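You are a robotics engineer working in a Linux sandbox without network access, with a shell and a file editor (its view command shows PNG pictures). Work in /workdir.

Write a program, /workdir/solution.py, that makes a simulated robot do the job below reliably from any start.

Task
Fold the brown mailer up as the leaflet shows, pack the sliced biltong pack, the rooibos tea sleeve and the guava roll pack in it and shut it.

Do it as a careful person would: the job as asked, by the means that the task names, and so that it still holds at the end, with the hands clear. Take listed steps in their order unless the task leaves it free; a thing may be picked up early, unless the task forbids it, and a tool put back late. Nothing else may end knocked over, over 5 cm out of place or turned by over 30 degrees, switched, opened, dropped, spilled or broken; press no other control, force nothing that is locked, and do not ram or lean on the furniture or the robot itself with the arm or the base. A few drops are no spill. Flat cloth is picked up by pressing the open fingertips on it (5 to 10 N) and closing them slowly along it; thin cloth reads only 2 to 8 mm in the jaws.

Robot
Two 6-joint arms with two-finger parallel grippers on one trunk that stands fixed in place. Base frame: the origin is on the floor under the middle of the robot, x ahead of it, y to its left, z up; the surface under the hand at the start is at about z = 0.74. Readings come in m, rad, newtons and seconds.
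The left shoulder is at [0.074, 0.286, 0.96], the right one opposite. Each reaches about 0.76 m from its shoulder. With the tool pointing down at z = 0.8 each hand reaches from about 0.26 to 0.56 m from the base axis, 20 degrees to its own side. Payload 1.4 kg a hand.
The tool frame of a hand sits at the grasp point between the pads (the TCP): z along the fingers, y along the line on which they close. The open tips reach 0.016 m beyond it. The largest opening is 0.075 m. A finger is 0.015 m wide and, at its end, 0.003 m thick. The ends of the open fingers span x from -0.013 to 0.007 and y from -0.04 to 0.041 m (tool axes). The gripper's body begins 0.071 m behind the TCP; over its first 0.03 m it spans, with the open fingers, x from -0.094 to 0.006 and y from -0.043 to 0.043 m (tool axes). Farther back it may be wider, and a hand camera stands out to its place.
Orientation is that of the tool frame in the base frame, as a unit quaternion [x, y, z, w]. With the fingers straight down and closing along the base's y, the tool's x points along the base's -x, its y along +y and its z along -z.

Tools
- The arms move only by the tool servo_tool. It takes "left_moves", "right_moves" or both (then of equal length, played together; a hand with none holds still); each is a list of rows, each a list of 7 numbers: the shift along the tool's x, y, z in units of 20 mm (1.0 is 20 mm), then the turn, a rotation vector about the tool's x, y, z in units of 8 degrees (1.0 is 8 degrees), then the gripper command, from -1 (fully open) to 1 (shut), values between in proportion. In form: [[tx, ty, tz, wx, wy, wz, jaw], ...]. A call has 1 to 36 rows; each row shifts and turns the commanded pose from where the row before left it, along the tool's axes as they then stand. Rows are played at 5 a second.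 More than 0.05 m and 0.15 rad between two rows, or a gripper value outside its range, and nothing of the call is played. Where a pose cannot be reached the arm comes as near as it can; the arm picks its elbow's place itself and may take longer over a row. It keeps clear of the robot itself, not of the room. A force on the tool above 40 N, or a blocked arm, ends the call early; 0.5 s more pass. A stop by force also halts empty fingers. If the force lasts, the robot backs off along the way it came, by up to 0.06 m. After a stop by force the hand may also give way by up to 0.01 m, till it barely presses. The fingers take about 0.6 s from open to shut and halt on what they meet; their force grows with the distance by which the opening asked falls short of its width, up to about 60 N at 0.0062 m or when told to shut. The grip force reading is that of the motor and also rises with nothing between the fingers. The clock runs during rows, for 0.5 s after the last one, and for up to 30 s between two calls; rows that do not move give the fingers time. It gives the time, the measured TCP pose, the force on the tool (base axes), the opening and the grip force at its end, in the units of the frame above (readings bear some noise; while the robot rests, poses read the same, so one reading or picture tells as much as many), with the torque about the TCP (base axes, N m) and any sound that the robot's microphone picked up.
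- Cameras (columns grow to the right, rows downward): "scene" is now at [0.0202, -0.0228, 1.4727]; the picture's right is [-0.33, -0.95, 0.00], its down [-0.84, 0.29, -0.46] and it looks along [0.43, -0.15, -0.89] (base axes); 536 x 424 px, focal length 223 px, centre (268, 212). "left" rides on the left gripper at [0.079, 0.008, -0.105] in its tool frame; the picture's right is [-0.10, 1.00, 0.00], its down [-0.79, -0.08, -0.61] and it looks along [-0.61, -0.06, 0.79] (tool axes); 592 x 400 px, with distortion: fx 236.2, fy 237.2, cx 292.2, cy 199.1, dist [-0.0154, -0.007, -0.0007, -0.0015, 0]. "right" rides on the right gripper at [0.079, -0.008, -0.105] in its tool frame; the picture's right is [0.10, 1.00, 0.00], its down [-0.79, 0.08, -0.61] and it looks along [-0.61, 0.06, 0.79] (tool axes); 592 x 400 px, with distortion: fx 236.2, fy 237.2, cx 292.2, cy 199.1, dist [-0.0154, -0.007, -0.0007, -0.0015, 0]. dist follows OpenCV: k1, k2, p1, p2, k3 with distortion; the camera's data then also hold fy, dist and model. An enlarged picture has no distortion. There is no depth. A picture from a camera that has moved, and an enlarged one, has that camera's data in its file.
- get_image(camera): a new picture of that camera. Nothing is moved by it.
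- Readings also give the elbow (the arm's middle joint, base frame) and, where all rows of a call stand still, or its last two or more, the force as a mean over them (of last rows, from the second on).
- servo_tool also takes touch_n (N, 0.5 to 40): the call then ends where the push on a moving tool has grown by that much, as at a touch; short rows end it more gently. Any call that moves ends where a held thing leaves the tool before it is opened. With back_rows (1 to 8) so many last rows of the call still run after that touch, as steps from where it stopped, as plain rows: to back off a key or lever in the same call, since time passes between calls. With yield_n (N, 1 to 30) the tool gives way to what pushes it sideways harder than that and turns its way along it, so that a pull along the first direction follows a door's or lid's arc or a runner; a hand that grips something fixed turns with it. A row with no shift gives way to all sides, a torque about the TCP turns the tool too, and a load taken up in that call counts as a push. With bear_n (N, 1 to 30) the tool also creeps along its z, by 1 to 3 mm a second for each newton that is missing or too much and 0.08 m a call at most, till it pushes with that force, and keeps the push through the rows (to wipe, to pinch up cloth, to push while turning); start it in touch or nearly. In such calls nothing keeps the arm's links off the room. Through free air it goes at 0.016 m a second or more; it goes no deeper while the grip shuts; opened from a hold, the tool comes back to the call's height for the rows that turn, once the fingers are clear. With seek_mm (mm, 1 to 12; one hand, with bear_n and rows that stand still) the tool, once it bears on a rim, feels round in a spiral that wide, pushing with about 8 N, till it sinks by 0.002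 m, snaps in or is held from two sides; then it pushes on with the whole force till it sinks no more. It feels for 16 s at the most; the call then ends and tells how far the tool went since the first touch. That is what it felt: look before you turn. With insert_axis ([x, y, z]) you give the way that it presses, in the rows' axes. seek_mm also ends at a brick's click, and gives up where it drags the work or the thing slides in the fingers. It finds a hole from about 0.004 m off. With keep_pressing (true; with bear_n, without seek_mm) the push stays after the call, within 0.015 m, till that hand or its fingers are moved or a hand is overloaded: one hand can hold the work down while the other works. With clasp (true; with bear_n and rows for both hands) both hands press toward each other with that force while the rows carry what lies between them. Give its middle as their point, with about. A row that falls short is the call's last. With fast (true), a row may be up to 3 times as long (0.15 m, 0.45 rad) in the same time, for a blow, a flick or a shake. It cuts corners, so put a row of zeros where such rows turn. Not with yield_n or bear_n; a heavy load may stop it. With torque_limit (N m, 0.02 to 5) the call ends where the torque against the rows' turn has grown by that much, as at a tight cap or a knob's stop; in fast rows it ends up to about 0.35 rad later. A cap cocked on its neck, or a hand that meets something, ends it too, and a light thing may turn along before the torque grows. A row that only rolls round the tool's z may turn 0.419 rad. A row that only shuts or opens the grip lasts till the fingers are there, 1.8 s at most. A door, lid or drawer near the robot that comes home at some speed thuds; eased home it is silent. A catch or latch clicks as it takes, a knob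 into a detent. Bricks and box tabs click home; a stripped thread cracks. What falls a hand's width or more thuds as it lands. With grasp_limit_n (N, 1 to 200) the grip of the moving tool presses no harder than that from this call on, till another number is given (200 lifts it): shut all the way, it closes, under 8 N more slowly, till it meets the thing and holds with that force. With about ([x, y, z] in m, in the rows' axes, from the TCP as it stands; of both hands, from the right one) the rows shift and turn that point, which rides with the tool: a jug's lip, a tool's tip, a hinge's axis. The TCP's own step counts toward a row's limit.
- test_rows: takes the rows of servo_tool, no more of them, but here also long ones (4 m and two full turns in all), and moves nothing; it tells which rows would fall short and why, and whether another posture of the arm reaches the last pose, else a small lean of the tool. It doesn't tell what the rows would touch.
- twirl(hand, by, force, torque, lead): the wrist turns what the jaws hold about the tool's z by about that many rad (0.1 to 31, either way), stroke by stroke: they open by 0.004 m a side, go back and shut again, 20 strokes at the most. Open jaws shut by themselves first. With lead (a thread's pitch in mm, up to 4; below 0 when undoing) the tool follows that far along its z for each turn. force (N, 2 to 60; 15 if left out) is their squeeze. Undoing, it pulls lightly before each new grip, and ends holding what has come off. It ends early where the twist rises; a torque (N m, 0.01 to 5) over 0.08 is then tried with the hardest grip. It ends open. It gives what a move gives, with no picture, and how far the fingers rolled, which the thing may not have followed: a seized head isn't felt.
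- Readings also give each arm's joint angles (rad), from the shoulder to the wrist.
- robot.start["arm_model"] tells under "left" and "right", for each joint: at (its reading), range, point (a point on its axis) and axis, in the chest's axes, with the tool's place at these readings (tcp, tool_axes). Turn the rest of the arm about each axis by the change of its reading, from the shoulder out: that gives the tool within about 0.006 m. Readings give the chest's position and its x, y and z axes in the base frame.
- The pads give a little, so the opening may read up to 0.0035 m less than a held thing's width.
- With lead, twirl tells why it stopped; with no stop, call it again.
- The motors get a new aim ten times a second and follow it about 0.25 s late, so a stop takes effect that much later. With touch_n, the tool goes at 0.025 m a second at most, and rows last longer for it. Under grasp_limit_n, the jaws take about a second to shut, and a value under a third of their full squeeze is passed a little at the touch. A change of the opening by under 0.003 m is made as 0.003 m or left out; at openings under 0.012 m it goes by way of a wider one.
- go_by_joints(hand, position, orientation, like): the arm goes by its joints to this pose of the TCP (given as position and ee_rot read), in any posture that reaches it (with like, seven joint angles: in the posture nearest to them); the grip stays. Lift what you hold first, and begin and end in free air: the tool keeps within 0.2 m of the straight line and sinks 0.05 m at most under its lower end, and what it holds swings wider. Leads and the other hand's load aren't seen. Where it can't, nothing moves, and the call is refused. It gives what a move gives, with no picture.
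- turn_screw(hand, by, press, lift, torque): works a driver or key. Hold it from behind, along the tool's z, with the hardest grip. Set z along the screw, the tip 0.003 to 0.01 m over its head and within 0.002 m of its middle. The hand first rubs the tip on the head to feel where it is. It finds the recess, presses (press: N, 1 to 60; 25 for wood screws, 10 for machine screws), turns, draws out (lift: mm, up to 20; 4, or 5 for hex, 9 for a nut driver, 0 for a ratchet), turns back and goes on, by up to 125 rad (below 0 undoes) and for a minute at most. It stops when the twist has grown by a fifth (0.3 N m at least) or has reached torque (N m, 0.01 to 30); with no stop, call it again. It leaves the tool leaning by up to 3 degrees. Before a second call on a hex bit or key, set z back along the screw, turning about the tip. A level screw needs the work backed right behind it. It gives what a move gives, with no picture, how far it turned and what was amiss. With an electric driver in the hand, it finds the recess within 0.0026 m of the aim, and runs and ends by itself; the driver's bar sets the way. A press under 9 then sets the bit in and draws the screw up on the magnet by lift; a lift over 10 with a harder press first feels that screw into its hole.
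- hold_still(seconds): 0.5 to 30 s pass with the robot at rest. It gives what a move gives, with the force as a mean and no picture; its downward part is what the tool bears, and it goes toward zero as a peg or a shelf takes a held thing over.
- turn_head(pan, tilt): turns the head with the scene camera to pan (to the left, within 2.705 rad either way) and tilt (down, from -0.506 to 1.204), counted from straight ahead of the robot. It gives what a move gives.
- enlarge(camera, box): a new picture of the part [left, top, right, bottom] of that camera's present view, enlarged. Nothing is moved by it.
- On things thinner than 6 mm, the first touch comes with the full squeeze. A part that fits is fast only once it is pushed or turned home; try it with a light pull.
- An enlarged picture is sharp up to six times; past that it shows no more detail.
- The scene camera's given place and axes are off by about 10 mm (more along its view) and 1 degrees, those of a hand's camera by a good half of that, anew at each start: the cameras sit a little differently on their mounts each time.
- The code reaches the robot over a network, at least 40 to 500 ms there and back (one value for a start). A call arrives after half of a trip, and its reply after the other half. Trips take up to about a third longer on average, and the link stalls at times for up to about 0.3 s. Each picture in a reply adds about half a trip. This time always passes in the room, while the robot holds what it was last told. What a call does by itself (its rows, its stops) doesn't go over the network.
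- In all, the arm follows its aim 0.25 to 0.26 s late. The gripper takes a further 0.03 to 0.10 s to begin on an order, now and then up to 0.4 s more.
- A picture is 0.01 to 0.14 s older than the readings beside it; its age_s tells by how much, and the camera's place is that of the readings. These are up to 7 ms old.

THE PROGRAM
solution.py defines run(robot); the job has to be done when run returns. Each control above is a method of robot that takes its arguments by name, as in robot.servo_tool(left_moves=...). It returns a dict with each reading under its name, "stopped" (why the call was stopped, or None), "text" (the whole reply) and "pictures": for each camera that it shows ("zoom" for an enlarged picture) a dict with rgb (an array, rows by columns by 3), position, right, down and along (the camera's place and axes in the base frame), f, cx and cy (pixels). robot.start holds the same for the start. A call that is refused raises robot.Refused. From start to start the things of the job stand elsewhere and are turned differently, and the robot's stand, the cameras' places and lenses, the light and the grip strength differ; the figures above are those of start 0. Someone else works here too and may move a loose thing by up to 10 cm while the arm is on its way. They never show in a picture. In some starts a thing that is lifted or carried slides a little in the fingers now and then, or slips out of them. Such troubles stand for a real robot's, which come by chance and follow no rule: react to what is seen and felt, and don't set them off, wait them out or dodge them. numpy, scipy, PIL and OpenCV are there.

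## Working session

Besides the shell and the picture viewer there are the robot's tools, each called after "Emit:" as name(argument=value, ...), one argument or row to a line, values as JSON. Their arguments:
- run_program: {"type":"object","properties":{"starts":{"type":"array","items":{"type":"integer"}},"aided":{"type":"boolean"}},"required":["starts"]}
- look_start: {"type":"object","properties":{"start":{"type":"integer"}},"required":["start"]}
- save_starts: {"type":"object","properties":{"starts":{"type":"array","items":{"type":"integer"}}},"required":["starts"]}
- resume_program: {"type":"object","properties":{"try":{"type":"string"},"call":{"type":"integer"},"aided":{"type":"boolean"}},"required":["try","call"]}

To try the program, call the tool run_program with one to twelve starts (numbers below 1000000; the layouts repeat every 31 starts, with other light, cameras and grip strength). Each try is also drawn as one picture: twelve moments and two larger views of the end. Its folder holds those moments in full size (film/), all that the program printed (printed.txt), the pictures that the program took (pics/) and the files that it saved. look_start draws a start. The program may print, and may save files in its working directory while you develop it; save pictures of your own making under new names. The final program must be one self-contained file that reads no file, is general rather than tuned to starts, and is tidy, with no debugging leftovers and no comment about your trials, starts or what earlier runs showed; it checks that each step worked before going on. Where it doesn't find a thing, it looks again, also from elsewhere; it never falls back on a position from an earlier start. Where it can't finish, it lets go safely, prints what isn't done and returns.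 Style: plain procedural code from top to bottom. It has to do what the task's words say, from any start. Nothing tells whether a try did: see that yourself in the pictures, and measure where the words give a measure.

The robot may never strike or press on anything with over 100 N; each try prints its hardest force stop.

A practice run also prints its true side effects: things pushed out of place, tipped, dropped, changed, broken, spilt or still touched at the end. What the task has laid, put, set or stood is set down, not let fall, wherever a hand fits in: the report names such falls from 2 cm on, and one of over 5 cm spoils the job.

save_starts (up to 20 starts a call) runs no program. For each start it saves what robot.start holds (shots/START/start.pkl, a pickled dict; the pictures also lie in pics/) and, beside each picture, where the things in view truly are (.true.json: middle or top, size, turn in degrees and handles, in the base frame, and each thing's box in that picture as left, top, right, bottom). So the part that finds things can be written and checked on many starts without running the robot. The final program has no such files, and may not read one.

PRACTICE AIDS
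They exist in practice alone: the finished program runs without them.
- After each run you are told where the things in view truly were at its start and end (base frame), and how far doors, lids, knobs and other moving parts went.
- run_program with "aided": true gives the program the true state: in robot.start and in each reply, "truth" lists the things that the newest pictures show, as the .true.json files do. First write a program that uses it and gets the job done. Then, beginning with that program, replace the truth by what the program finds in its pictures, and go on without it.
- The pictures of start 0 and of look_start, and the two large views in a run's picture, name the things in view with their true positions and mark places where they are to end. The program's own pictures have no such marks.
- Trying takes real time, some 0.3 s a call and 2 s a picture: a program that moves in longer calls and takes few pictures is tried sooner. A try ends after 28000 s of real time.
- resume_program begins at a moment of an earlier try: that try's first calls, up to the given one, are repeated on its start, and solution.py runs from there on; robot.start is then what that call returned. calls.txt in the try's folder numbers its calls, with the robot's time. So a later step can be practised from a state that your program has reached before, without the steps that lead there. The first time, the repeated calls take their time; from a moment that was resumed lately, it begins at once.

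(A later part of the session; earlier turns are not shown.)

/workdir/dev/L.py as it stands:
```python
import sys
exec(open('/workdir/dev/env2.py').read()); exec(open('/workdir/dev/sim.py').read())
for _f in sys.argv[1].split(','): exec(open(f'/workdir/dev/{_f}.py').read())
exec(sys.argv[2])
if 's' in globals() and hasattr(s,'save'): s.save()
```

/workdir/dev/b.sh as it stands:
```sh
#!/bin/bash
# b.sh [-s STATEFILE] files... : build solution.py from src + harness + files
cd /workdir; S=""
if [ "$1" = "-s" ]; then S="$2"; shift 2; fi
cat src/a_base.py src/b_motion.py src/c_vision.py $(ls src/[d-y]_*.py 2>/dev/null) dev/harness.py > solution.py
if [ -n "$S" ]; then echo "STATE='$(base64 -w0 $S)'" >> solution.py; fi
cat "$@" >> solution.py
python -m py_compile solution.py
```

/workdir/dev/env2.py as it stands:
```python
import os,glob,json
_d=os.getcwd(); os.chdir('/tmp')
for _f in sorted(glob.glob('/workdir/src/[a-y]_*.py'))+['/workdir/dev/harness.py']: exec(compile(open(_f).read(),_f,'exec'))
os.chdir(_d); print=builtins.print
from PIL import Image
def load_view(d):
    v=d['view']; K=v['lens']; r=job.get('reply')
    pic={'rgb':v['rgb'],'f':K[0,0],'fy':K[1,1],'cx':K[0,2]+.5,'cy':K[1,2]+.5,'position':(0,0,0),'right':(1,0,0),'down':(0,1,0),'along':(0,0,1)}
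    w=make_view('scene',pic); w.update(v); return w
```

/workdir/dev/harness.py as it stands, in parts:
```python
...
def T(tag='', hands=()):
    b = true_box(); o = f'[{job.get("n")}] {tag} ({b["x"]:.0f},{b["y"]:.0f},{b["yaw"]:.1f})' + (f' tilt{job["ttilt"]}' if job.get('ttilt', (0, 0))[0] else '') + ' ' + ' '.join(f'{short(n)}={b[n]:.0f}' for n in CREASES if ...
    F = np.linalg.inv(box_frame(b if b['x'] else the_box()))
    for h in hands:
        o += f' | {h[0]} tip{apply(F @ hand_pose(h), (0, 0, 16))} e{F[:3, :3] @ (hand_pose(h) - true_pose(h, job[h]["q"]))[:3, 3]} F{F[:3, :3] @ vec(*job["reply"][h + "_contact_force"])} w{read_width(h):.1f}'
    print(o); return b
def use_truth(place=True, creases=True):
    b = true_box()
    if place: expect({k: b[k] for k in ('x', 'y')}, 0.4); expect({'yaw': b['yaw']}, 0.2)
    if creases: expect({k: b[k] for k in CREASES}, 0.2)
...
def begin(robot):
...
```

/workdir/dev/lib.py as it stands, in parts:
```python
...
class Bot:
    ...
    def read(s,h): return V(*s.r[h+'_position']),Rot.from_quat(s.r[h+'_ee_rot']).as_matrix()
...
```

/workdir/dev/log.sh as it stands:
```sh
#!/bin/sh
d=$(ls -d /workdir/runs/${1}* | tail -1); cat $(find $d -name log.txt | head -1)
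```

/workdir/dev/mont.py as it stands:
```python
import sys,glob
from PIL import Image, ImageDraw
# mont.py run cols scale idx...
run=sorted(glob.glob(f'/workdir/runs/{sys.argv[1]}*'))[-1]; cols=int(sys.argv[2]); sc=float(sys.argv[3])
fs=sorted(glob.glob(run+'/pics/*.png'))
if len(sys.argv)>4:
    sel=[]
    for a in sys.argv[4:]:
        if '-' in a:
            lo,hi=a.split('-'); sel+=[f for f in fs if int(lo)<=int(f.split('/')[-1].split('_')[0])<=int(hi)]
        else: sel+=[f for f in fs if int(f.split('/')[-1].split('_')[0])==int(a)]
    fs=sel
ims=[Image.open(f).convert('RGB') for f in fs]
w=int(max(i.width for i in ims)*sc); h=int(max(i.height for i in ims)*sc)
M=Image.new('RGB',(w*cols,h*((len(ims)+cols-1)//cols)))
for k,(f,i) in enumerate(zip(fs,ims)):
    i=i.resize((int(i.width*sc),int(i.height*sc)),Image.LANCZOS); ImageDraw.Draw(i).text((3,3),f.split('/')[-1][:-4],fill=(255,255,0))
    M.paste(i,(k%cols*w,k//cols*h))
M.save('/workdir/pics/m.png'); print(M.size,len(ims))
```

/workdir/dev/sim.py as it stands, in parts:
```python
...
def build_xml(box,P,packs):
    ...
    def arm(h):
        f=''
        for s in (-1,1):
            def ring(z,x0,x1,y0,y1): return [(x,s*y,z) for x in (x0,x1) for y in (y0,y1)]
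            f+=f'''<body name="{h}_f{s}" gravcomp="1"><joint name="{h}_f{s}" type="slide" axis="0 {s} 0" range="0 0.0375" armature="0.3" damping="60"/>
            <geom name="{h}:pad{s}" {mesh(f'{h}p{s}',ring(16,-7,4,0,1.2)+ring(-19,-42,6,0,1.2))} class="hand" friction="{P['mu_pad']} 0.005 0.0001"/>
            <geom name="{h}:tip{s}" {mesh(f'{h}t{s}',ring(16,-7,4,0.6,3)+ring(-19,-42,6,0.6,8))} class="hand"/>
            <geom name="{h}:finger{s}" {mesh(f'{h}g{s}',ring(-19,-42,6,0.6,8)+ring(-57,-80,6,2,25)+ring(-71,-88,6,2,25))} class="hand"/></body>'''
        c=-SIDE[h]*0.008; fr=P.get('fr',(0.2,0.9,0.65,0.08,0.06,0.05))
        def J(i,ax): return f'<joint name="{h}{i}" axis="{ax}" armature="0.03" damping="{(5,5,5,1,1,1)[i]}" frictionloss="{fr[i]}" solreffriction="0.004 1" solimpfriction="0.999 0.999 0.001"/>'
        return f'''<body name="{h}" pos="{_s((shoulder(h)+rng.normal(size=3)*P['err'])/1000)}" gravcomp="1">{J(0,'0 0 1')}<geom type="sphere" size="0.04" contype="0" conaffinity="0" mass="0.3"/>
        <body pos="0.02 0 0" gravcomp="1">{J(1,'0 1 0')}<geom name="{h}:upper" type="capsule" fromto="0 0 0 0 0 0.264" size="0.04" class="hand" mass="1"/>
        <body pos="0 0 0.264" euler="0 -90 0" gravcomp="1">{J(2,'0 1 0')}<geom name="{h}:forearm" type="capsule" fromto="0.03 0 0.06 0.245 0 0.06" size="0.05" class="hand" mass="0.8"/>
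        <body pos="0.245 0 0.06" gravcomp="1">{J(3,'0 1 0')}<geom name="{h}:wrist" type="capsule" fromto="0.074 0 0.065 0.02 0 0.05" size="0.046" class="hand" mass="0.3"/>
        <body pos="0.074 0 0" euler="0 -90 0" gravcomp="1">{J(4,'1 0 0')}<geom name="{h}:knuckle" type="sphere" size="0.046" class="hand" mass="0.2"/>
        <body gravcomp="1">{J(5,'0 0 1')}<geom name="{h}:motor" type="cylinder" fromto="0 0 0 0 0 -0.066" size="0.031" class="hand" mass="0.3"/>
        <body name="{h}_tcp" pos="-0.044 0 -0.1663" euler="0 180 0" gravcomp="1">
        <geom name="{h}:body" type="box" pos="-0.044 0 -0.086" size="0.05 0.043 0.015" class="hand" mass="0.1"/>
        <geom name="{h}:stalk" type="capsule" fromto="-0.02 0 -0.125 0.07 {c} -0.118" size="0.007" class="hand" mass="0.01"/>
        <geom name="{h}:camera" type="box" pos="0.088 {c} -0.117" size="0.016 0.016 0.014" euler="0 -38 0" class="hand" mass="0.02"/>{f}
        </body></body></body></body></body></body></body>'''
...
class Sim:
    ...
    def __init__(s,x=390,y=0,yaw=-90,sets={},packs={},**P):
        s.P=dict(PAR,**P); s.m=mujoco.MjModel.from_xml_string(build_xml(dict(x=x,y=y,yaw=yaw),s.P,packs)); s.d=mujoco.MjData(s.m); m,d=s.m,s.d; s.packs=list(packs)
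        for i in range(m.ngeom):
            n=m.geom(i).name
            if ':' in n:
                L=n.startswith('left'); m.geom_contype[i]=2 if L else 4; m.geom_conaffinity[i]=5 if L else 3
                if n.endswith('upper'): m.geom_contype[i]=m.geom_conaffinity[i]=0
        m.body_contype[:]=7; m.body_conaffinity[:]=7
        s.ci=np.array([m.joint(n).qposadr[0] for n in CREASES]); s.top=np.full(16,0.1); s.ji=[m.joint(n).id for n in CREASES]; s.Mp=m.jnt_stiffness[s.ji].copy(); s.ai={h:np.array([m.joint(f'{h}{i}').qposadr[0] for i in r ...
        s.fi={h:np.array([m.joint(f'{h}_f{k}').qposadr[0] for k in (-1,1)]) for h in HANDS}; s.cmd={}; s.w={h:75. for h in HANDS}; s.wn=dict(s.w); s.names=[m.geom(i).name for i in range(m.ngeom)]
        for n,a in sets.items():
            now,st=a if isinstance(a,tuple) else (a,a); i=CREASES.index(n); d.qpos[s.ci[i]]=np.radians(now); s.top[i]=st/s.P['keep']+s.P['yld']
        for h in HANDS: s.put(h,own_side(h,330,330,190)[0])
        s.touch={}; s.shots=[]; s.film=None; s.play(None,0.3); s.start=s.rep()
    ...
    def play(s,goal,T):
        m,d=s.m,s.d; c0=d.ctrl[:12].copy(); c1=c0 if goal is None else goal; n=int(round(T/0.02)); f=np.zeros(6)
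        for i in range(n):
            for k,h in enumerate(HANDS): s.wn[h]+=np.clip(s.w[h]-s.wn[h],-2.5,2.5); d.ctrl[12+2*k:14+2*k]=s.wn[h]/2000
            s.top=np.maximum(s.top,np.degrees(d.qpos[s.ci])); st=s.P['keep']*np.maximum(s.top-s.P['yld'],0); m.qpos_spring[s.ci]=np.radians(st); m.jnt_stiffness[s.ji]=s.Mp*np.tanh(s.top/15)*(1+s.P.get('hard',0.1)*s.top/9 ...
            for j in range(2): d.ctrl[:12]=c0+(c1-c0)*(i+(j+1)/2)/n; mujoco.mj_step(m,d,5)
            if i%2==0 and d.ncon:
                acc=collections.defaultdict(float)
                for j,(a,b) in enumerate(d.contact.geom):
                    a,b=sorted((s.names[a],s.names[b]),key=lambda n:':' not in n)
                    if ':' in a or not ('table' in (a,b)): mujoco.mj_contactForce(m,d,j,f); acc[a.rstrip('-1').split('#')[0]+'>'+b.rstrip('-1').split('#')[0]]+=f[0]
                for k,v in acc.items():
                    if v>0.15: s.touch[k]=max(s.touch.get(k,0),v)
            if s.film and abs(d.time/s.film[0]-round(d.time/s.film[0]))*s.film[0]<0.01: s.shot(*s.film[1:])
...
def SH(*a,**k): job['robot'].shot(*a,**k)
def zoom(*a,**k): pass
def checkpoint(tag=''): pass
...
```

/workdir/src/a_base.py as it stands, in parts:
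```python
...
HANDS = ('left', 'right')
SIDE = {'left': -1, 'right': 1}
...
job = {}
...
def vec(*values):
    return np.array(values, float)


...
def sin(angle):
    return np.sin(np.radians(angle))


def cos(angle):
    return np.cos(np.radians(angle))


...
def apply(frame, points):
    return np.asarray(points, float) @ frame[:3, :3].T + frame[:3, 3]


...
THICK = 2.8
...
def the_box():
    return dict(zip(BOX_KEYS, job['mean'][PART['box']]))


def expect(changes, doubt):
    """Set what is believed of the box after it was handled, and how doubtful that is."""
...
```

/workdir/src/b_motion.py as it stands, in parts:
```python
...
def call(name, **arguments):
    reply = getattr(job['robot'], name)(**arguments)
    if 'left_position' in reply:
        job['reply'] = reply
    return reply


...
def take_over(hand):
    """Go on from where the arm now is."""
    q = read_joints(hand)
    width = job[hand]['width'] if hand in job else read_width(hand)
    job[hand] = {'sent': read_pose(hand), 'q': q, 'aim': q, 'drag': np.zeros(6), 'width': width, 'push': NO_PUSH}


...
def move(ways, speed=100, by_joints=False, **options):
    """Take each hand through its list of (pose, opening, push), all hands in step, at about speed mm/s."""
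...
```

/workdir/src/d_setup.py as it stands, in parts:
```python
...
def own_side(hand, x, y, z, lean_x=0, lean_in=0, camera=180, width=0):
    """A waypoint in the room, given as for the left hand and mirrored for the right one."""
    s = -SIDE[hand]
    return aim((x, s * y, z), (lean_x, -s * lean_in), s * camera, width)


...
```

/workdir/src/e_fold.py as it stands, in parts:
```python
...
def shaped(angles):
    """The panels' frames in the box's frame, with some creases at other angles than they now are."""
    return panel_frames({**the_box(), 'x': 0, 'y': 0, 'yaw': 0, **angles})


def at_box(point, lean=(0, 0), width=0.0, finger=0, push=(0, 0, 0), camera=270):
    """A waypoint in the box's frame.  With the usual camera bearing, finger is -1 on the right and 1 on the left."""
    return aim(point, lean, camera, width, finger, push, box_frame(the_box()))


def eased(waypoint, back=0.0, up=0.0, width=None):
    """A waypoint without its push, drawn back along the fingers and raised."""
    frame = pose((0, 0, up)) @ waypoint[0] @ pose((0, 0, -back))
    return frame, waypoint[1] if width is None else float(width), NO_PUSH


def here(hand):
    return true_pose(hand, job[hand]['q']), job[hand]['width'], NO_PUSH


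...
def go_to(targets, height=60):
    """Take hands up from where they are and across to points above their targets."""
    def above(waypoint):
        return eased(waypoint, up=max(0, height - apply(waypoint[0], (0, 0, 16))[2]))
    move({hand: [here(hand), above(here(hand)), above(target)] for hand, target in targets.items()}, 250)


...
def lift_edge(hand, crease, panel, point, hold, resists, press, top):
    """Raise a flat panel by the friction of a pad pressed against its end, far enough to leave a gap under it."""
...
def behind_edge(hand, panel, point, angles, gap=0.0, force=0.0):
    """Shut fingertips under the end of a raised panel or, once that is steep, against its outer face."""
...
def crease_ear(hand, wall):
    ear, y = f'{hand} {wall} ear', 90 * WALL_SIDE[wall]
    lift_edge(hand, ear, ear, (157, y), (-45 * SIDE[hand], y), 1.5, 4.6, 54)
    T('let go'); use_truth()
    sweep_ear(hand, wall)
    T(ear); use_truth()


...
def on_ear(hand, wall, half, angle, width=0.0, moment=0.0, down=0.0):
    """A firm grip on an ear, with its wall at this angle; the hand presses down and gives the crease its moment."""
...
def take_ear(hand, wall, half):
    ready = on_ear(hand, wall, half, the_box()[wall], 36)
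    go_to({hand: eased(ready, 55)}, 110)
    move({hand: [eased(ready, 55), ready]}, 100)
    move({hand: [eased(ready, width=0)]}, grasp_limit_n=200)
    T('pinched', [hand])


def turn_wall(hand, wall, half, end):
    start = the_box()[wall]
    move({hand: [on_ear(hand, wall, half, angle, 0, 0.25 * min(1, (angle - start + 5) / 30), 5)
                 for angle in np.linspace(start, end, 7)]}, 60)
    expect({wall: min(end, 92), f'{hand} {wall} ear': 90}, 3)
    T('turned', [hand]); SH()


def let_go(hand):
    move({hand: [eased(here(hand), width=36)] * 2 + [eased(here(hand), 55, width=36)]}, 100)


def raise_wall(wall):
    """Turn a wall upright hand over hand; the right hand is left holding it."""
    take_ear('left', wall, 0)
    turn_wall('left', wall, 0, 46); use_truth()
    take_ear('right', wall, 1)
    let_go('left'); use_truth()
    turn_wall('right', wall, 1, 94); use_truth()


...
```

View /workdir/pics/leaf.png

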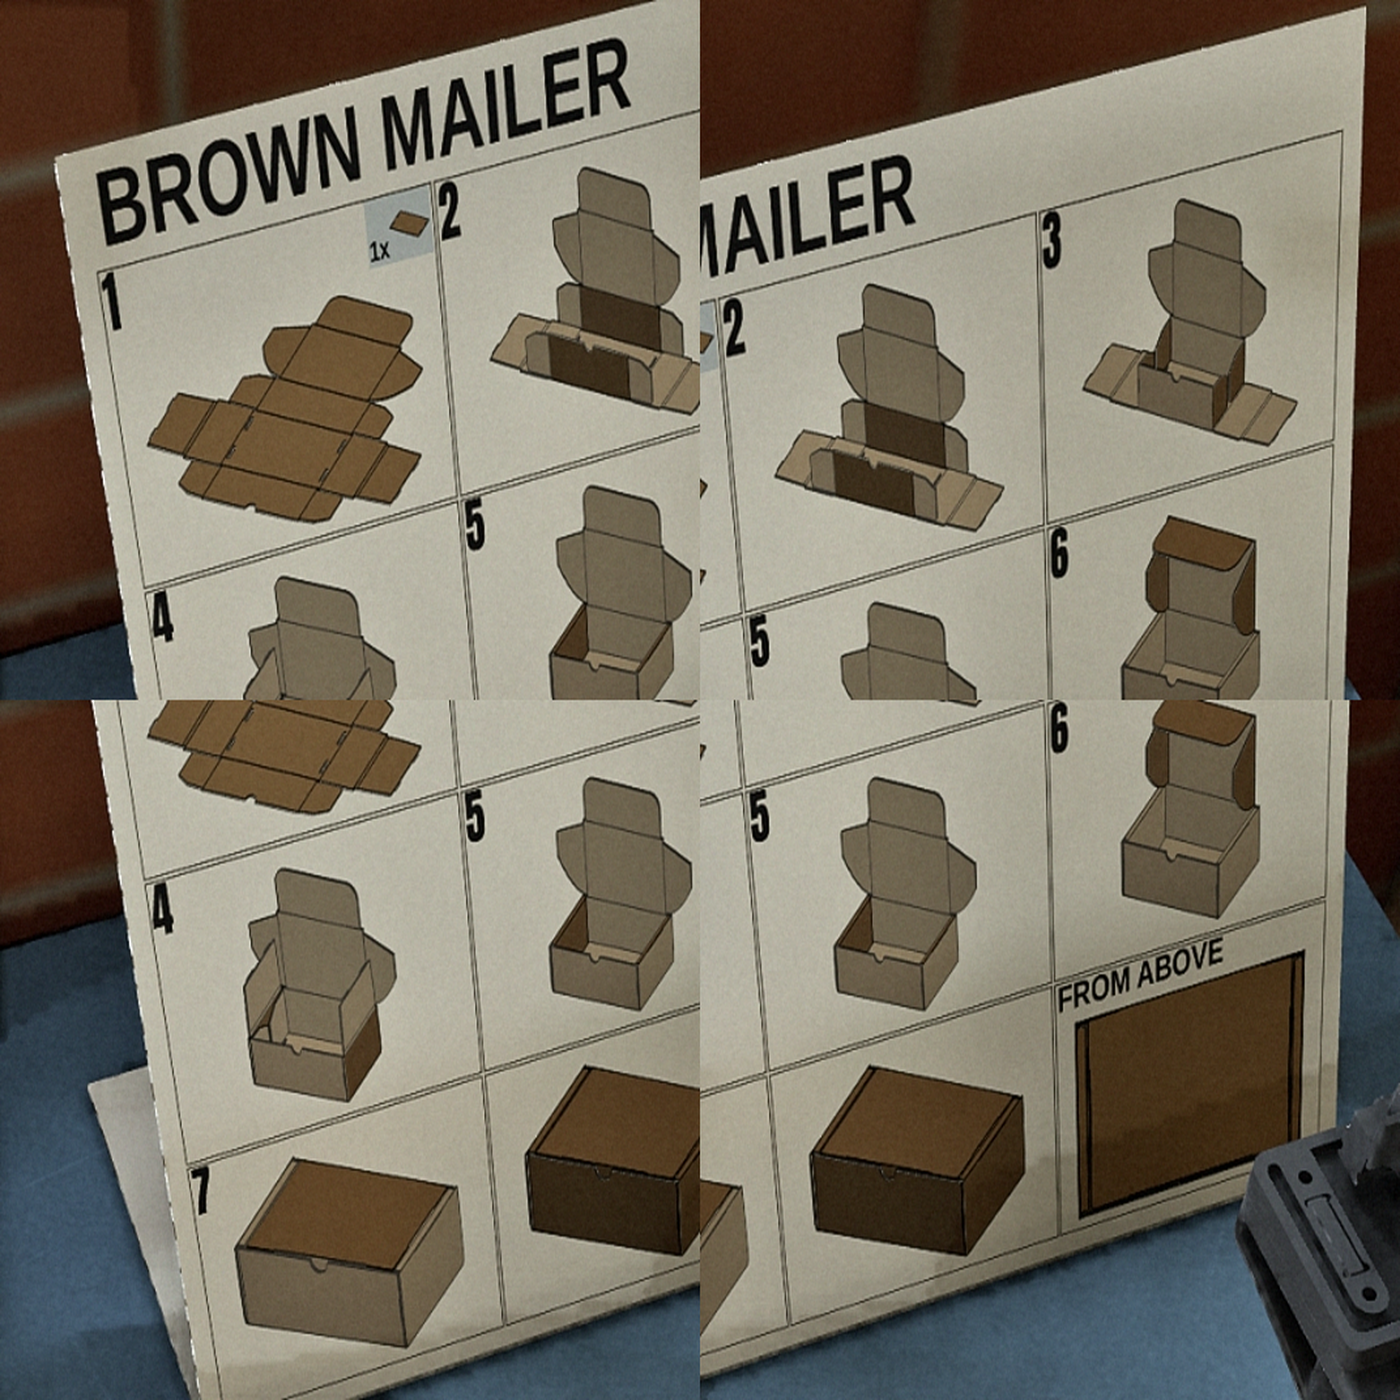

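```bash
cd /workdir; cat > dev/h1.py <<'EOF'
def run(robot):
    begin(robot)
    for h in HANDS: take_over(h)
    job['reply']=call('hold_still',seconds=0.5)
    use_truth(); move({hand: [own_side(hand, 380, 200, 100, 0, 0, 180)] for hand in HANDS}, 250, by_joints=True)
    hand,wall='right','back'; ear, y = f'{hand} {wall} ear', 90
    lift_edge(hand, ear, ear, (157, y), (-45 * SIDE[hand], y), 1.5, 4.6, 54)
    T('let go'); use_truth()
    start = the_box()[ear]
    def behind(angle, gap=0.0, force=0.0): return behind_edge(hand, ear, (157, 90), {ear: angle}, gap, force)
    ready = behind(start, 12)
    move({hand: [eased(ready, 15), eased(ready, 5)]}, 100)
    move({hand: [ready] + [behind(angle, 0, min(2, (angle - start) / 10)) for angle in np.linspace(start, 95, 6)]}, 70); T('at 95',[hand])
    move({hand: [behind(70),behind(40,10)]},70); T('released')
    move({hand: [behind(60,0,1),behind(95,0,2)]},70); T('at 95',[hand])
    for i in range(4): call('hold_still',seconds=30); T('held')
    move({hand: [behind(70),behind(40,10)]},70); T('released')
    call('hold_still',seconds=30); T('rested')
    for k in range(3):
        move({hand: [behind(60,0,1),behind(95,0,2),behind(70),behind(40,10)]},70); T('cycle')
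    # press flat from inside
    move({hand: [eased(here(hand),up=70)]},100)
    move({hand: [at_box((120,90,80),(0,14)),at_box((125,90,30),(0,14)),at_box((140,90,3),(0,14),push=(0,0,-5))]},60); T('flat',[hand])
    move({hand: [at_box((140,90,80),(0,14))]},60); T('up')
EOF
dev/b.sh -s runs/019_start29/state023.pkl dev/h1.py
```

```text
(no output)
```

Emit:
resume_program(
  try="019_start29",
  call=23,
  aided=true,
)

```text
start 29: the program ran to its end; ended at 213 s after 22 calls; force stops 0; side effects: home parcel back is still touched; picture: runs/031_start29/film.png
truly, at the start (base frame, m): brown mailer middle [0.405, -0.014, 0.741], turned -89.0 degrees; sliced biltong pack middle [0.619, 0.365, 0.748], turned -82.0 degrees; brown mailer inside top [0.409, -0.014, 0.743], turned -89.0 degrees; rooibos tea sleeve middle [0.627, -0.298, 0.749], turned 152.0 degrees; guava roll pack middle [0.371, -0.407, 0.748], turned -63.0 degrees; brown mailer left front ear middle [0.306, 0.111, 0.741], turned to -0.0 degrees (shut 90.0, open 0.0); brown mailer left outer wall middle [0.402, 0.126, 0.741], turned to 0.0 degrees (shut 90.0, open 0.0); brown mailer left wall top middle [0.401, 0.165, 0.741], turned to 0.0 degrees (shut 90.0, open 0.0); brown mailer right front ear middle [0.312, -0.144, 0.741], turned to -0.0 degrees (shut 90.0, open 0.0); brown mailer front wall middle [0.308, -0.017, 0.741], turned to 0.0 degrees (shut 90.0, open 0.0); brown mailer left inner wall middle [0.4, 0.205, 0.741], turned to 0.0 degrees (shut 90.0, open 0.0); brown mailer right outer wall middle [0.409, -0.154, 0.741], turned to -0.0 degrees (shut 90.0, open 0.0); brown mailer right wall top middle [0.41, -0.194, 0.741], turned to 0.0 degrees (shut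 90.0, open 0.0); brown mailer left back ear middle [0.499, 0.116, 0.741], turned to 0.0 degrees (shut 90.0, open 0.0); brown mailer right inner wall middle [0.411, -0.233, 0.741], turned to 0.0 degrees (shut 90.0, open 0.0); brown mailer back wall middle [0.504, -0.012, 0.741], turned to -0.0 degrees (shut 90.0, open 0.0)
truly, at the end (base frame, m): brown mailer middle [0.406, -0.015, 0.742], turned -88.0 degrees; sliced biltong pack middle [0.619, 0.365, 0.748], turned -82.0 degrees; brown mailer inside top [0.41, -0.015, 0.743], turned -88.0 degrees; rooibos tea sleeve middle [0.627, -0.298, 0.749], turned 152.0 degrees; guava roll pack middle [0.371, -0.407, 0.748], turned -63.0 degrees; brown mailer back wall middle [0.504, -0.013, 0.741], turned to 0.0 degrees (shut 90.0, open 0.0); brown mailer left back ear middle [0.499, 0.115, 0.742], turned to 0.1 degrees (shut 90.0, open 0.0); brown mailer right back ear middle [0.506, -0.139, 0.75], turned to 18.4 degrees (shut 90.0, open 0.0); brown mailer left outer wall middle [0.402, 0.125, 0.742], turned to 0.0 degrees (shut 90.0, open 0.0); brown mailer right outer wall middle [0.41, -0.155, 0.742], turned to 0.0 degrees (shut 90.0, open 0.0); brown mailer lid middle [0.6, -0.01, 0.741], turned to 0.0 degrees (shut 90.0, open 0.0); brown mailer right wall top middle [0.411, -0.195, 0.742], turned to -0.0 degrees (shut 90.0, open 0.0); brown mailer left lid wing middle [0.597, 0.109, 0.742], turned to 0.1 degrees (shut 90.0, open 0.0); brown mailer right inner wall middle [0.412, -0.234, 0.742], turned to -0.0 degrees (shut 90.0, open 0.0); brown mailer right lid wing middle [0.604, -0.13, 0.742], turned to 0.0 degrees (shut 90.0, open 0.0); brown mailer left wall top middle [0.401, 0.164, 0.742], turned to -0.0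 degrees (shut 90.0, open 0.0)
truly, parts that move: brown mailer left front ear turns from 90 (shut) to 0 (open) degrees: -0 at the start, -0 to -0 on the way, -0 at the end; brown mailer left outer wall turns from 90 (shut) to 0 (open) degrees: 0 at the start, 0 to 0 on the way, 0 at the end; brown mailer left wall top turns from 90 (shut) to 0 (open) degrees: 0 at the start, 0 to 0 on the way, -0 at the end; brown mailer right front ear turns from 90 (shut) to 0 (open) degrees: -0 at the start, -0 to -0 on the way, -0 at the end; brown mailer front wall turns from 90 (shut) to 0 (open) degrees: 0 at the start, 0 to 0 on the way, 0 at the end; brown mailer left inner wall turns from 90 (shut) to 0 (open) degrees: 0 at the start, 0 to 0 on the way, 0 at the end; brown mailer right outer wall turns from 90 (shut) to 0 (open) degrees: -0 at the start, -0 to -0 on the way, 0 at the end; brown mailer right wall top turns from 90 (shut) to 0 (open) degrees: 0 at the start, 0 to 0 on the way, -0 at the end
```

```bash
cd /workdir; dev/log.sh 031
```

```text
[28] lifted (406,-14,-88.6) Rbe=44 | r tip[116.7  88.2  45.4] e[ 5.4 -0.5 -3.2] F[4.2 1.3 2.8] w45.5
[29] let go (406,-14,-88.6) Rbe=17
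[31] at 95 (406,-14,-88.6) Rbe=96 | r tip[97.6 88.5 48. ] e[-2.9 -1.6  4.2] F[ 2.5 -3.8 -0.5] w0.0
[32] released (406,-14,-88.6) Rbe=47
[33] at 95 (406,-15,-88.6) Rbe=97 | r tip[96.2 87.8 45.5] e[-3.3 -2.1  1.7] F[ 2.6 -3.5  0.3] w0.0
[34] held (406,-15,-88.6) Rbe=99
[35] held (406,-15,-88.6) Rbe=100
[36] held (406,-15,-88.6) Rbe=101
[37] held (406,-15,-88.6) Rbe=101
[38] released (406,-15,-88.3) Rbe=59
[39] rested (406,-15,-88.4) Rbe=59
[40] cycle (406,-15,-88.4) Rbe=59
[41] cycle (406,-15,-88.4) Rbe=59
[42] cycle (406,-15,-88.4) Rbe=59
[44] flat (406,-15,-88.4)  | r tip[134.4  89.    5. ] e[-4.7 -0.5  2. ] F[-1.8 -0.2  5.4] w0.0
[45] up (406,-15,-88.4) Rbe=18
```

```bash
cd /workdir; python - <<'EOF'
import re
s=open('dev/sim.py').read()
# crease law with a kept elastic range (reverse bending moves the set)
s=s.replace("st=s.P['keep']*np.maximum(s.top-s.P['yld'],0); m.qpos_spring[s.ci]=np.radians(st); m.jnt_stiffness[s.ji]=s.Mp*np.tanh(s.top/15)*(1+s.P.get('hard',0.1)*s.top/90)/np.radians(s.top-st)",
"el=s.top-s.P['keep']*np.maximum(s.top-s.P['yld'],0); a=np.degrees(d.qpos[s.ci]); s.st=np.clip(s.st,a-np.maximum(el,8),a+np.maximum(el,8)); m.qpos_spring[s.ci]=np.radians(s.st); m.jnt_stiffness[s.ji]=s.Mp*np.tanh(s.top/15)*(1+s.P.get('hard',0.1)*s.top/90)/np.radians(el)")
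s=s.replace("s.top=np.full(16,0.1);","s.top=np.full(16,0.1); s.st=np.zeros(16);").replace("s.top[i]=st/s.P['keep']+s.P['yld']","s.top[i]=st/s.P['keep']+s.P['yld']; s.st[i]=st")
# fingers no wider than the stated body
s=s.replace("ring(-57,-80,6,2,25)+ring(-71,-88,6,2,25)","ring(-57,-80,6,2,14)+ring(-71,-88,6,2,14)")
open('dev/sim.py','w').write(s)
EOF
cp src/e_fold.py dev/e_fold_bars.py
python - <<'EOF'
s=open('/workdir/src/e_fold.py').read()
s=s[:s.index('def raise_wall')]
open('/workdir/src/e_fold.py','w').write(s)
EOF
cat > dev/g3.py <<'EOF'
def behind_front(angle, gap=0.0, force=0.0, x=-25, cam=0):
    frame = shaped({'front': angle})['front']
    steep = max(angle, 58)
    tip = (apply(frame, (x, -133, -THICK / 2))
           - np.interp(angle, (15, 90), (11, 15)) * vec(0, -cos(steep), sin(steep))
           + (3 + gap) * vec(0, -sin(steep), -cos(steep)))
    tip[2] = max(tip[2], 2.5)
    lean = np.interp(angle, (30, 90, 170), (30, 10, 0))
    return at_box(tip, (15, lean), push=force * (frame[:3, 2] + vec(0, max(0, cos(angle)), 0)), camera=cam)

def front_wall():
    take_ear('right','back',0)
    turn_wall('right','back',0,46)
    move({'right':[on_ear('right','back',0,a,down=3) for a in (30,15,2)]},80); T('tilted',['right']); SH(-20)
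    ready=behind_front(20,22)
    go_to({'left':ready},110)
    move({'left':[ready,behind_front(20)]},80); T('under',['left']); SH(-20)
    let_go('right'); T('rest'); SH(-20)
    held=at_box((25,-15,THICK),(-22,10),push=(0,-1,-14))
    go_to({'right':held},80)
    move({'right':[eased(held,up=15),held],'left':[behind_front(20),behind_front(20,0,3.5)]},60); T('held',HANDS); SH(-20)
    move({'left':[behind_front(a,0,4) for a in np.linspace(20,85,6)]},60); T('stage 1',HANDS); SH(-20)
    move({'left':[behind_front(60),behind_front(35,5)]},100); T('rel'); use_truth()
    held=at_box((25,42,THICK),(-22,14),push=(0,-2,-14))
    move({'right':[eased(here('right'),up=10),eased(held,up=10),held]},100)
    move({'left':[behind_front(a,0,min(4.3,(a-40)/10)) for a in np.linspace(40,178,10)]+[behind_front(178,0,8)]},60); T('stage 2',HANDS); SH(-20)
    move({'left':[behind_front(a) for a in (165,135,105)]+[eased(behind_front(85,10),up=25)]},120); T('front'); SH(-20)
EOF
python dev/L.py g3 "s=local(x=415,y=10,yaw=-90,sets={'left back ear':90,'right back ear':90}); front_wall()"
```

```text
[3] pinched (415,9,-90.1) Lbe=90 Rbe=90 | r tip[100.   79.9  14.3] e[ 1.3 -1.2 -3.1] F[-1.3  2.   1.4] w2.7
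         R:pad>Rbackear:52
[4] turned (393,6,-89.2) back=19 Lbe=90 Rbe=91 | r tip[99.8 77.4 17.3] e[ 2.8 -6.6 -9.3] F[-0.7  0.8  5. ] w1.5
         R:finger>Rbackear:17 R:pad>Rbackear:52
[5] tilted (419,8,-90.1) tilt(23, 36) back=14 lid=9 Lbe=90 Rbe=91 | r tip[99.9 77.7 16.3] e[ 1.7  0.8 -1.8] F[  4.2 -10.    2.9] w2.7
         R:finger>Rbackear:24 R:pad>Rbackear:52
  IK [6] left -23.1 [-55.2  -6.5 151.8   4.5  15.3 141. ]
  LIMIT 6 {'left': (np.float64(0.7), array([-55.3,  -5.8, 152.3,   4.1,  15.7, 117.2]))}
  IK [7] left -23.1 [-55.2  26.5 157.9 -34.5  15.3 141. ]
  LIMIT 7 {'left': (np.float64(0.7), array([-51.2,  22.9, 155.1, -29.9,  13. , 117.2]))}
[7] under (424,8,-90.4) tilt(19, 27) back=14 lid=5 Lbe=90 Rbe=90 | l tip[ -15.3 -130.9   17.8] e[11.5 16.3 12.3] F[ 3.9  6.4 -4.7] w-0.0
         L:body>plate:8 L:camera>plate:37 L:finger>front:3 L:knuckle>plate:65 L:tip>front:9 R:finger>Rbackear:19 R:pad>Rbackear:53
[8] rest (423,8,-90.7) tilt(15, 16) back=15 Lbe=90 Rbe=90
         L:finger>front:0 L:knuckle>plate:6 R:pad>Rbackear:8
  IK [10] left -19.7 [-51.3  23.6 155.6 -30.2  13.4 137.6]
  LIMIT 10 {'left': (np.float64(0.0), array([-50.7,  22.4, 154.5, -32.8,  15.4, 117.9]))}
[10] held (428,7,-93.3) back=14 Lbe=90 Rbe=90 | l tip[  -8.2 -119.6   32.3] e[12.3 32.4 26. ] F[ 0.3 -0.2 -4.6] w0.0 | r tip[ 26.9 -30.4   4.4] e[ 3.  -3.3  1.7] F[ 0.5  0.7 19. ] w-0.2
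         L:finger>front:1 L:knuckle>plate:9 L:tip>front:3 R:tip>floor:16
  IK [11] left -19.7 [-51.3  23.6 155.6 -30.2  13.4 137.6]
  LIMIT 11 {'left': (np.float64(-0.0), array([-38.7,  15.2, 138.4,  -3.6,   3. , 117.9]))}
[11] stage 1 (428,7,-93.3) back=13 Lbe=90 Rbe=90 | l tip[-22.  -63.8  68.9] e[ 1.  27.1 12.5] F[-2.5 -5.1  1.5] w0.0 | r tip[ 26.8 -30.5   4.4] e[ 2.8 -3.4  1.7] F[ 0.5  0.7 18.9] w-0.2
         R:tip>floor:16
  IK [12] left -18.6 [-49.6  18.8 153.9 -23.   11.3 136.5]
  LIMIT 12 {'left': (np.float64(0.8), array([-37.7,  15.6, 137. ,   2.5,  -0.4, 117.1]))}
[12] rel (428,7,-93.3) back=13 Lbe=90 Rbe=90
         L:camera>plate:5 R:tip>floor:16
  IK [14] left -10.1 [-42.6  18.1 149.7 -18.    5.1 128. ]
  LIMIT 14 {'left': (np.float64(-0.0), array([-34.6,  18.3, 132.9,   2.1,  -2.2, 117.9]))}
[14] stage 2 (428,7,-93.3) back=13 Lbe=90 Rbe=90 | l tip[-35.1 -10.4   4.4] e[-9.6 -5.  -3.2] F[-2.  -2.5 11.7] w-0.0 | r tip[28.4 37.9  4.6] e[ 3.3 -3.9  2. ] F[ 1.1  1.6 18.6] w-0.2
         L:camera>plate:2 L:pad>floor:1 L:tip>floor:8 R:tip>floor:16
  IK [15] left -3.5 [-33.6  16.2 127.   19.1  -6.9 121.4]
  LIMIT 15 {'left': (np.float64(0.7), array([-33.8,  15.5, 127.5,  18.7,  -6.6, 117.2]))}
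[15] front (428,7,-93.3) back=13 Lbe=90 Rbe=90
         L:pad>floor:1 L:tip>floor:8 R:tip>floor:16
```

```bash
cd /workdir; cat > dev/h2.py <<'EOF'
def run(robot):
    begin(robot)
    for h in HANDS: take_over(h)
    job['reply']=call('hold_still',seconds=0.5)
    use_truth(); move({hand: [own_side(hand, 380, 200, 100, 0, 0, 180)] for hand in HANDS}, 250, by_joints=True)
    crease_ear('left','back'); crease_ear('right','back'); 
    move({hand: [eased(here(hand),up=60),own_side(hand, 400, 200, 120, 0, 0, 180)] for hand in HANDS}, 250); T('ears'); checkpoint()
    take_ear('right','back',0); zoom((100,80,40))
    turn_wall('right','back',0,46); use_truth(); zoom((100,80,40))
    take_ear('left','back',1); let_go('right'); T('handed'); use_truth()
    turn_wall('left','back',1,94); use_truth(); zoom((-100,40,40)); call('get_image',camera='right')
    call('hold_still',seconds=20); T('held',['left'])
    move({'left': [on_ear('left', 'back', 1, angle) for angle in (80, 65, 50)]}, 80); T('back',['left'])
    let_go('left'); T('free'); checkpoint()
EOF
dev/b.sh -s runs/019_start29/state023.pkl dev/h2.py
```

```text
(no output)
```

Emit:
resume_program(
  try="019_start29",
  call=23,
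  aided=true,
)

```text
start 29: the program ran to its end; ended at 105 s after 33 calls; force stops 0; side effects: none; picture: runs/032_start29/film.png
truly, at the start (base frame, m): brown mailer middle [0.405, -0.014, 0.741], turned -89.0 degrees; sliced biltong pack middle [0.619, 0.365, 0.748], turned -82.0 degrees; brown mailer inside top [0.409, -0.014, 0.743], turned -89.0 degrees; rooibos tea sleeve middle [0.627, -0.298, 0.749], turned 152.0 degrees; guava roll pack middle [0.371, -0.407, 0.748], turned -63.0 degrees; brown mailer left front ear middle [0.306, 0.111, 0.741], turned to -0.0 degrees (shut 90.0, open 0.0); brown mailer left outer wall middle [0.402, 0.126, 0.741], turned to 0.0 degrees (shut 90.0, open 0.0); brown mailer left wall top middle [0.401, 0.165, 0.741], turned to 0.0 degrees (shut 90.0, open 0.0); brown mailer right front ear middle [0.312, -0.144, 0.741], turned to -0.0 degrees (shut 90.0, open 0.0); brown mailer front wall middle [0.308, -0.017, 0.741], turned to 0.0 degrees (shut 90.0, open 0.0); brown mailer left inner wall middle [0.4, 0.205, 0.741], turned to 0.0 degrees (shut 90.0, open 0.0); brown mailer right outer wall middle [0.409, -0.154, 0.741], turned to -0.0 degrees (shut 90.0, open 0.0); brown mailer right wall top middle [0.41, -0.194, 0.741], turned to 0.0 degrees (shut 90.0, open 0.0); brown mailer left back ear middle [0.499, 0.116, 0.741], turned to 0.0 degrees (shut 90.0, open 0.0); brown mailer right inner wall middle [0.411, -0.233, 0.741], turned to 0.0 degrees (shut 90.0, open 0.0); brown mailer back wall middle [0.504, -0.012, 0.741], turned to -0.0 degrees (shut 90.0, open 0.0)
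truly, at the end (base frame, m): brown mailer middle [0.406, -0.02, 0.741], turned -88.0 degrees; sliced biltong pack middle [0.619, 0.365, 0.748], turned -82.0 degrees; brown mailer inside top [0.41, -0.02, 0.743], turned -88.0 degrees; rooibos tea sleeve middle [0.627, -0.298, 0.749], turned 152.0 degrees; guava roll pack middle [0.371, -0.407, 0.748], turned -63.0 degrees; brown mailer left back ear middle [0.469, 0.082, 0.786], turned to 90.0 degrees (shut 90.0, open 0.0); brown mailer right back ear middle [0.475, -0.118, 0.786], turned to 90.1 degrees (shut 90.0, open 0.0); brown mailer right outer wall middle [0.41, -0.16, 0.742], turned to 0.1 degrees (shut 90.0, open 0.0); brown mailer left lid wing middle [0.558, 0.104, 0.836], turned to 0.0 degrees (shut 90.0, open 0.0); brown mailer right wall top middle [0.411, -0.2, 0.742], turned to -0.0 degrees (shut 90.0, open 0.0); brown mailer right front ear middle [0.313, -0.15, 0.742], turned to 0.2 degrees (shut 90.0, open 0.0); brown mailer left outer wall middle [0.402, 0.12, 0.742], turned to 0.0 degrees (shut 90.0, open 0.0); brown mailer back wall middle [0.493, -0.017, 0.768], turned to 45.9 degrees (shut 90.0, open 0.0); brown mailer lid middle [0.561, -0.016, 0.836], turned to -1.4 degrees (shut 90.0, open 0.0); brown mailer right inner wall middle [0.412, -0.239, 0.742], turned to -0.0 degrees (shut 90.0, open 0.0); brown mailer left wall top middle [0.401, 0.16, 0.742], turned to -0.0 degrees (shut 90.0, open 0.0)
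truly, parts that move: brown mailer left front ear turns from 90 (shut) to 0 (open) degrees: -0 at the start, -0 to -0 on the way, 0 at the end; brown mailer left outer wall turns from 90 (shut) to 0 (open) degrees: 0 at the start, 0 to 0.1 on the way, 0 at the end; brown mailer left wall top turns from 90 (shut) to 0 (open) degrees: 0 at the start, 0 to 0 on the way, -0 at the end; brown mailer right front ear turns from 90 (shut) to 0 (open) degrees: -0 at the start, -0 to 0.2 on the way, 0.2 at the end; brown mailer front wall turns from 90 (shut) to 0 (open) degrees: 0 at the start, 0 to 0 on the way, -0 at the end; brown mailer left inner wall turns from 90 (shut) to 0 (open) degrees: 0 at the start, 0 to 0 on the way, -0 at the end; brown mailer right outer wall turns from 90 (shut) to 0 (open) degrees: -0 at the start, -0 to 0.2 on the way, 0.1 at the end; brown mailer right wall top turns from 90 (shut) to 0 (open) degrees: 0 at the start, 0 to 0 on the way, -0 at the end
```

```bash
cd /workdir; dev/log.sh 032; python dev/mont.py 032 2 0.8
```

```text
[28] lifted (406,-14,-88.6) Lbe=46 | l tip[-113.2   85.9   45.6] e[-1.7 -2.6 -2.9] F[-5.3 -1.3  2.2] w45.2
[29] let go (406,-14,-88.6) Lbe=19
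[31] swept (406,-14,-88.6) Lbe=172 | l tip[-55.9  88.    9.9] e[ 2.3 -2.   2.6] F[-1.4 -1.   3.4] w0.0
[32] left back ear (406,-14,-88.7) Lbe=90
[35] lifted (406,-13,-88.6) Lbe=90 Rbe=41 | r tip[118.2  88.4  43. ] e[ 5.7 -1.1 -5.5] F[ 5.3 -2.8  1.4] w45.5
[36] let go (406,-13,-88.6) Lbe=90 Rbe=15
[38] swept (406,-13,-88.6) Lbe=90 Rbe=172 | r tip[58.4 90.4 10.7] e[0.4 0.1 3.3] F[ 0.6 -0.7  5. ] w0.0
[39] right back ear (406,-13,-88.6) Lbe=90 Rbe=90
[40] ears (406,-13,-88.3) Lbe=90 Rbe=90
== checkpoint 40  t=61
[43] pinched (405,-17,-88.0) Lbe=90 Rbe=90 | r tip[99.3 81.7 22.3] e[ 2.5 -0.1  4.9] F[-0.3 -0.7  2. ] w2.1
[45] turned (406,-17,-88.7) back=45 Lbe=90 Rbe=90 | r tip[100.2  55.7  22.7] e[ 4.1 -8.2 -3.9] F[ 0.8 -2.5  8.3] w2.1
  IK [47] left -6.1 [-25.4  68.   26.3  90.1   0.5  27.8]
  IK [48] left -3.9 [-25.4  69.8  26.3  88.2   0.5  27.8]
[49] pinched (407,-17,-88.3) back=45 lid=-2 Lbe=90 Rbe=91 | l tip[-97.7  65.4  42. ] e[ 1.9 -1.7  3.9] F[2.  4.1 0.7] w2.1
[50] handed (407,-17,-88.3) back=45 lid=-2 Lbe=90 Rbe=90
[51] turned (407,-17,-88.3) tilt(1, 1) back=92 lid=-2 Lbe=90 Rbe=90 | l tip[-99.4  32.1  31.5] e[ 0.6 -5.1  2. ] F[0.1 1.5 6.5] w2.1
[54] held (407,-17,-88.1) tilt(1, 1) back=92 lid=-2 Lbe=90 Rbe=90 | l tip[-99.1  32.3  31.6] e[ 0.7 -5.5  1.9] F[0.6 1.1 4.6] w2.1
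[55] back (406,-20,-88.3) back=50 Lbe=90 Rbe=90 | l tip[-100.2   62.3   42.6] e[ 2.8 -2.8  4.1] F[-3.7 -5.2  0.3] w2.1
[56] free (406,-20,-88.3) back=46 Lbe=90 Rbe=90
== checkpoint 56  t=105
(946, 1017) 5
```

View /workdir/pics/m.png

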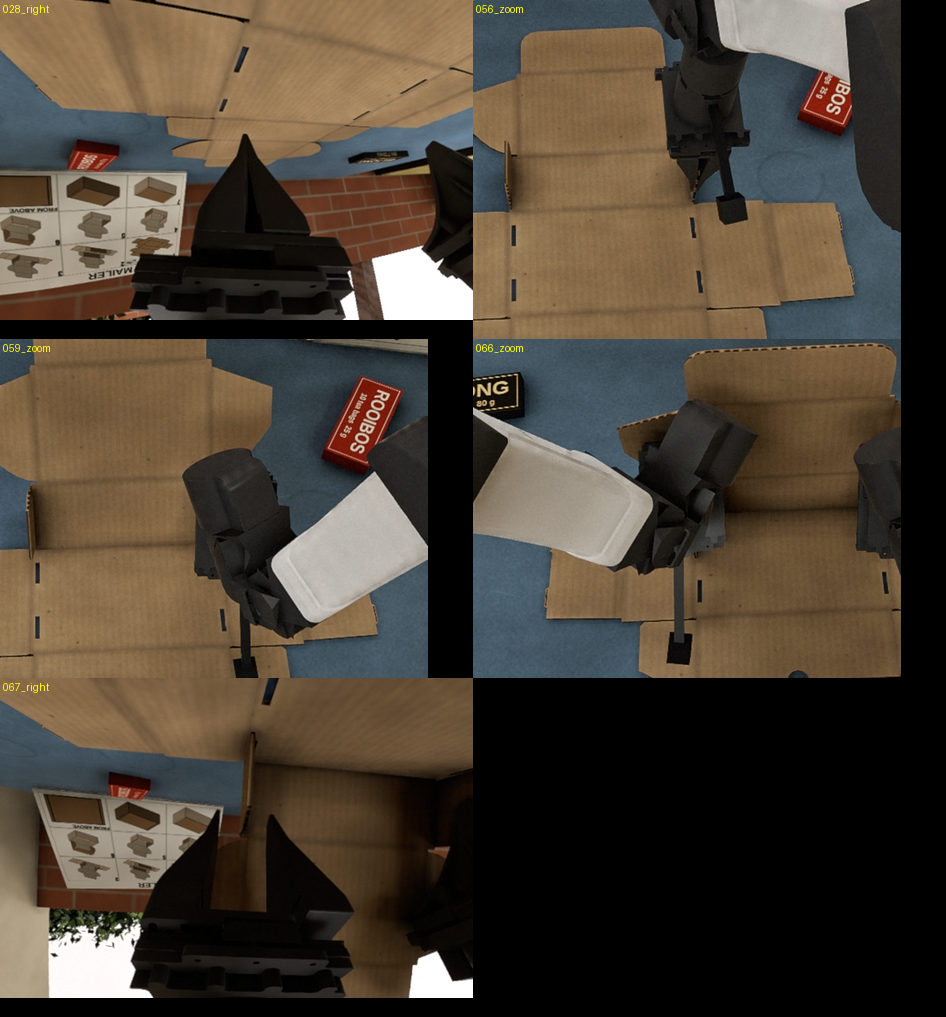

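```bash
cd /workdir; python - <<'EOF'
s=open('dev/sim.py').read()
s=s.replace('''friction="{P['mu_pad']} 0.005 0.0001"/>''','''condim="4" friction="{P['mu_pad']} 0.012 0.0001"/>''')
s=s.replace('size="0.016 0.016 0.014" euler','size="0.013 0.013 0.012" euler')
open('dev/sim.py','w').write(s)
EOF
cat > dev/g3.py <<'EOF'
def behind_front(angle, gap=0.0, force=0.0, x=-25, cam=180):
    frame = shaped({'front': angle})['front']
    steep = max(angle, 58)
    tip = (apply(frame, (x, -133, -THICK / 2))
           - np.interp(angle, (15, 90), (11, 15)) * vec(0, -cos(steep), sin(steep))
           + (3 + gap) * vec(0, -sin(steep), -cos(steep)))
    tip[2] = max(tip[2], 2.5)
    lean = np.interp(angle, (30, 90, 170), (30, 10, 0))
    return at_box(tip, (22, lean), push=force * (frame[:3, 2] + vec(0, max(0, cos(angle)), 0)), camera=cam)

def front_wall(X=455):
    take_ear('right','back',0)
    expect({'x':X,'y':20,'yaw':-90},3)
    move({'right':[on_ear('right','back',0,46),on_ear('right','back',0,22,down=2)]},80); T('tilted',['right']); SH(-20)
    ready=behind_front(20,22)
    go_to({'left':ready},70)
    move({'left':[ready,behind_front(20)]},80); T('under',['left']); SH(-20)
    let_go('right'); T('rest'); SH(-20)
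    held=at_box((25,-15,THICK),(-22,10),push=(0,-1,-14))
    go_to({'right':held},80)
    move({'right':[eased(held,up=15),held],'left':[behind_front(20),behind_front(20,0,3.5)]},60); T('held',HANDS); SH(-20)
    move({'left':[behind_front(a,0,4) for a in np.linspace(20,85,6)]},60); T('stage 1',HANDS); SH(-20)
    move({'left':[behind_front(60),behind_front(35,5)]},100); T('rel'); use_truth()
    held=at_box((25,42,THICK),(-22,18),push=(0,-2,-14))
    move({'right':[eased(here('right'),up=10),eased(held,up=10),held]},100)
    move({'left':[behind_front(a,0,min(4.3,(a-40)/10)) for a in np.linspace(40,178,10)]+[behind_front(178,0,8)]},60); T('stage 2',HANDS); SH(-20)
    move({'left':[behind_front(a) for a in (165,135,105)]+[eased(behind_front(85,10),up=25)]},120); T('front'); SH(-20)
EOF
python dev/L.py g3 "s=local(x=406,y=-20,yaw=-90,sets={'left back ear':90,'right back ear':90,'back':46}); front_wall()"
```

```text
[3] pinched (407,-20,-90.2) back=42 Lbe=90 Rbe=90 | r tip[100.   65.6  26. ] e[ 0.2  0.2 -0.6] F[ 1.8 -3.9  2.6] w2.7
         R:pad>Rbackear:51
[4] tilted (459,20,-90.0) tilt(19, 20) back=41 Lbe=90 Rbe=90 | r tip[100.   70.5  22.6] e[ 0.3  0.9 -1.1] F[ 3.6 -6.4  2.4] w2.7
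         R:pad>Rbackear:55
[6] under (459,20,-90.1) tilt(19, 20) back=41 Lbe=90 Rbe=90 | l tip[ -24.9 -129.6   14. ] e[0.2 0.6 0.6] F[-0.3 -1.  -3.9] w0.0
         R:pad>Rbackear:52
[7] rest (472,20,-90.1) tilt(41, 40) back=41 Lbe=90 Rbe=90
         R:pad>Rbackear:6
[9] held (461,19,-90.9) front=16 back=42 Lbe=90 Rbe=90 | l tip[ -24.5 -132.    14.3] e[-0.3  0.4  0.9] F[-0.2 -5.2 -5.6] w-0.2 | r tip[ 24.7 -22.    4.4] e[ 0.6 -1.1  1.7] F[-0.6  2.  17.5] w-0.2
         L:tip>front:6 R:tip>floor:15
[10] stage 1 (465,19,-91.2) front=82 back=42 Lbe=90 Rbe=90 | l tip[-20.7 -74.4  64.1] e[3.8 6.2 6.4] F[-3.1 -9.3  2.2] w-0.1 | r tip[ 25.1 -25.1   4.4] e[ 1.  -0.9  1.7] F[-0.1  2.3 17.3] w-0.2
         L:tip>front:9 R:tip>floor:25
[11] rel (465,19,-91.2) front=40 back=42 Lbe=90 Rbe=90
         L:tip>front:4 R:tip>floor:21
[13] stage 2 (465,19,-91.2) front=143 back=42 Lfe=-6 Lbe=90 Rfe=-6 Rbe=90 | l tip[-24.4 -20.3  37.8] e[  0.3 -14.3  29.9] F[-3.5 -7.4 23.9] w-0.3 | r tip[28.2 38.2  4.9] e[ 3.1 -3.5  2.2] F[ 1.1  1.6 18.3] w-0.2
         floor>Lfrontear:115 floor>Rfrontear:115 Louter>Lfrontear:10 L:tip>front:21 Router>Rfrontear:10 R:tip>floor:20
[14] front (466,18,-91.3) front=74 back=42 Lbe=90 Rbe=90
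         floor>Lfrontear:114 floor>Rfrontear:114 Louter>Lfrontear:8 L:tip>front:21 Router>Rfrontear:8 R:tip>floor:21
```

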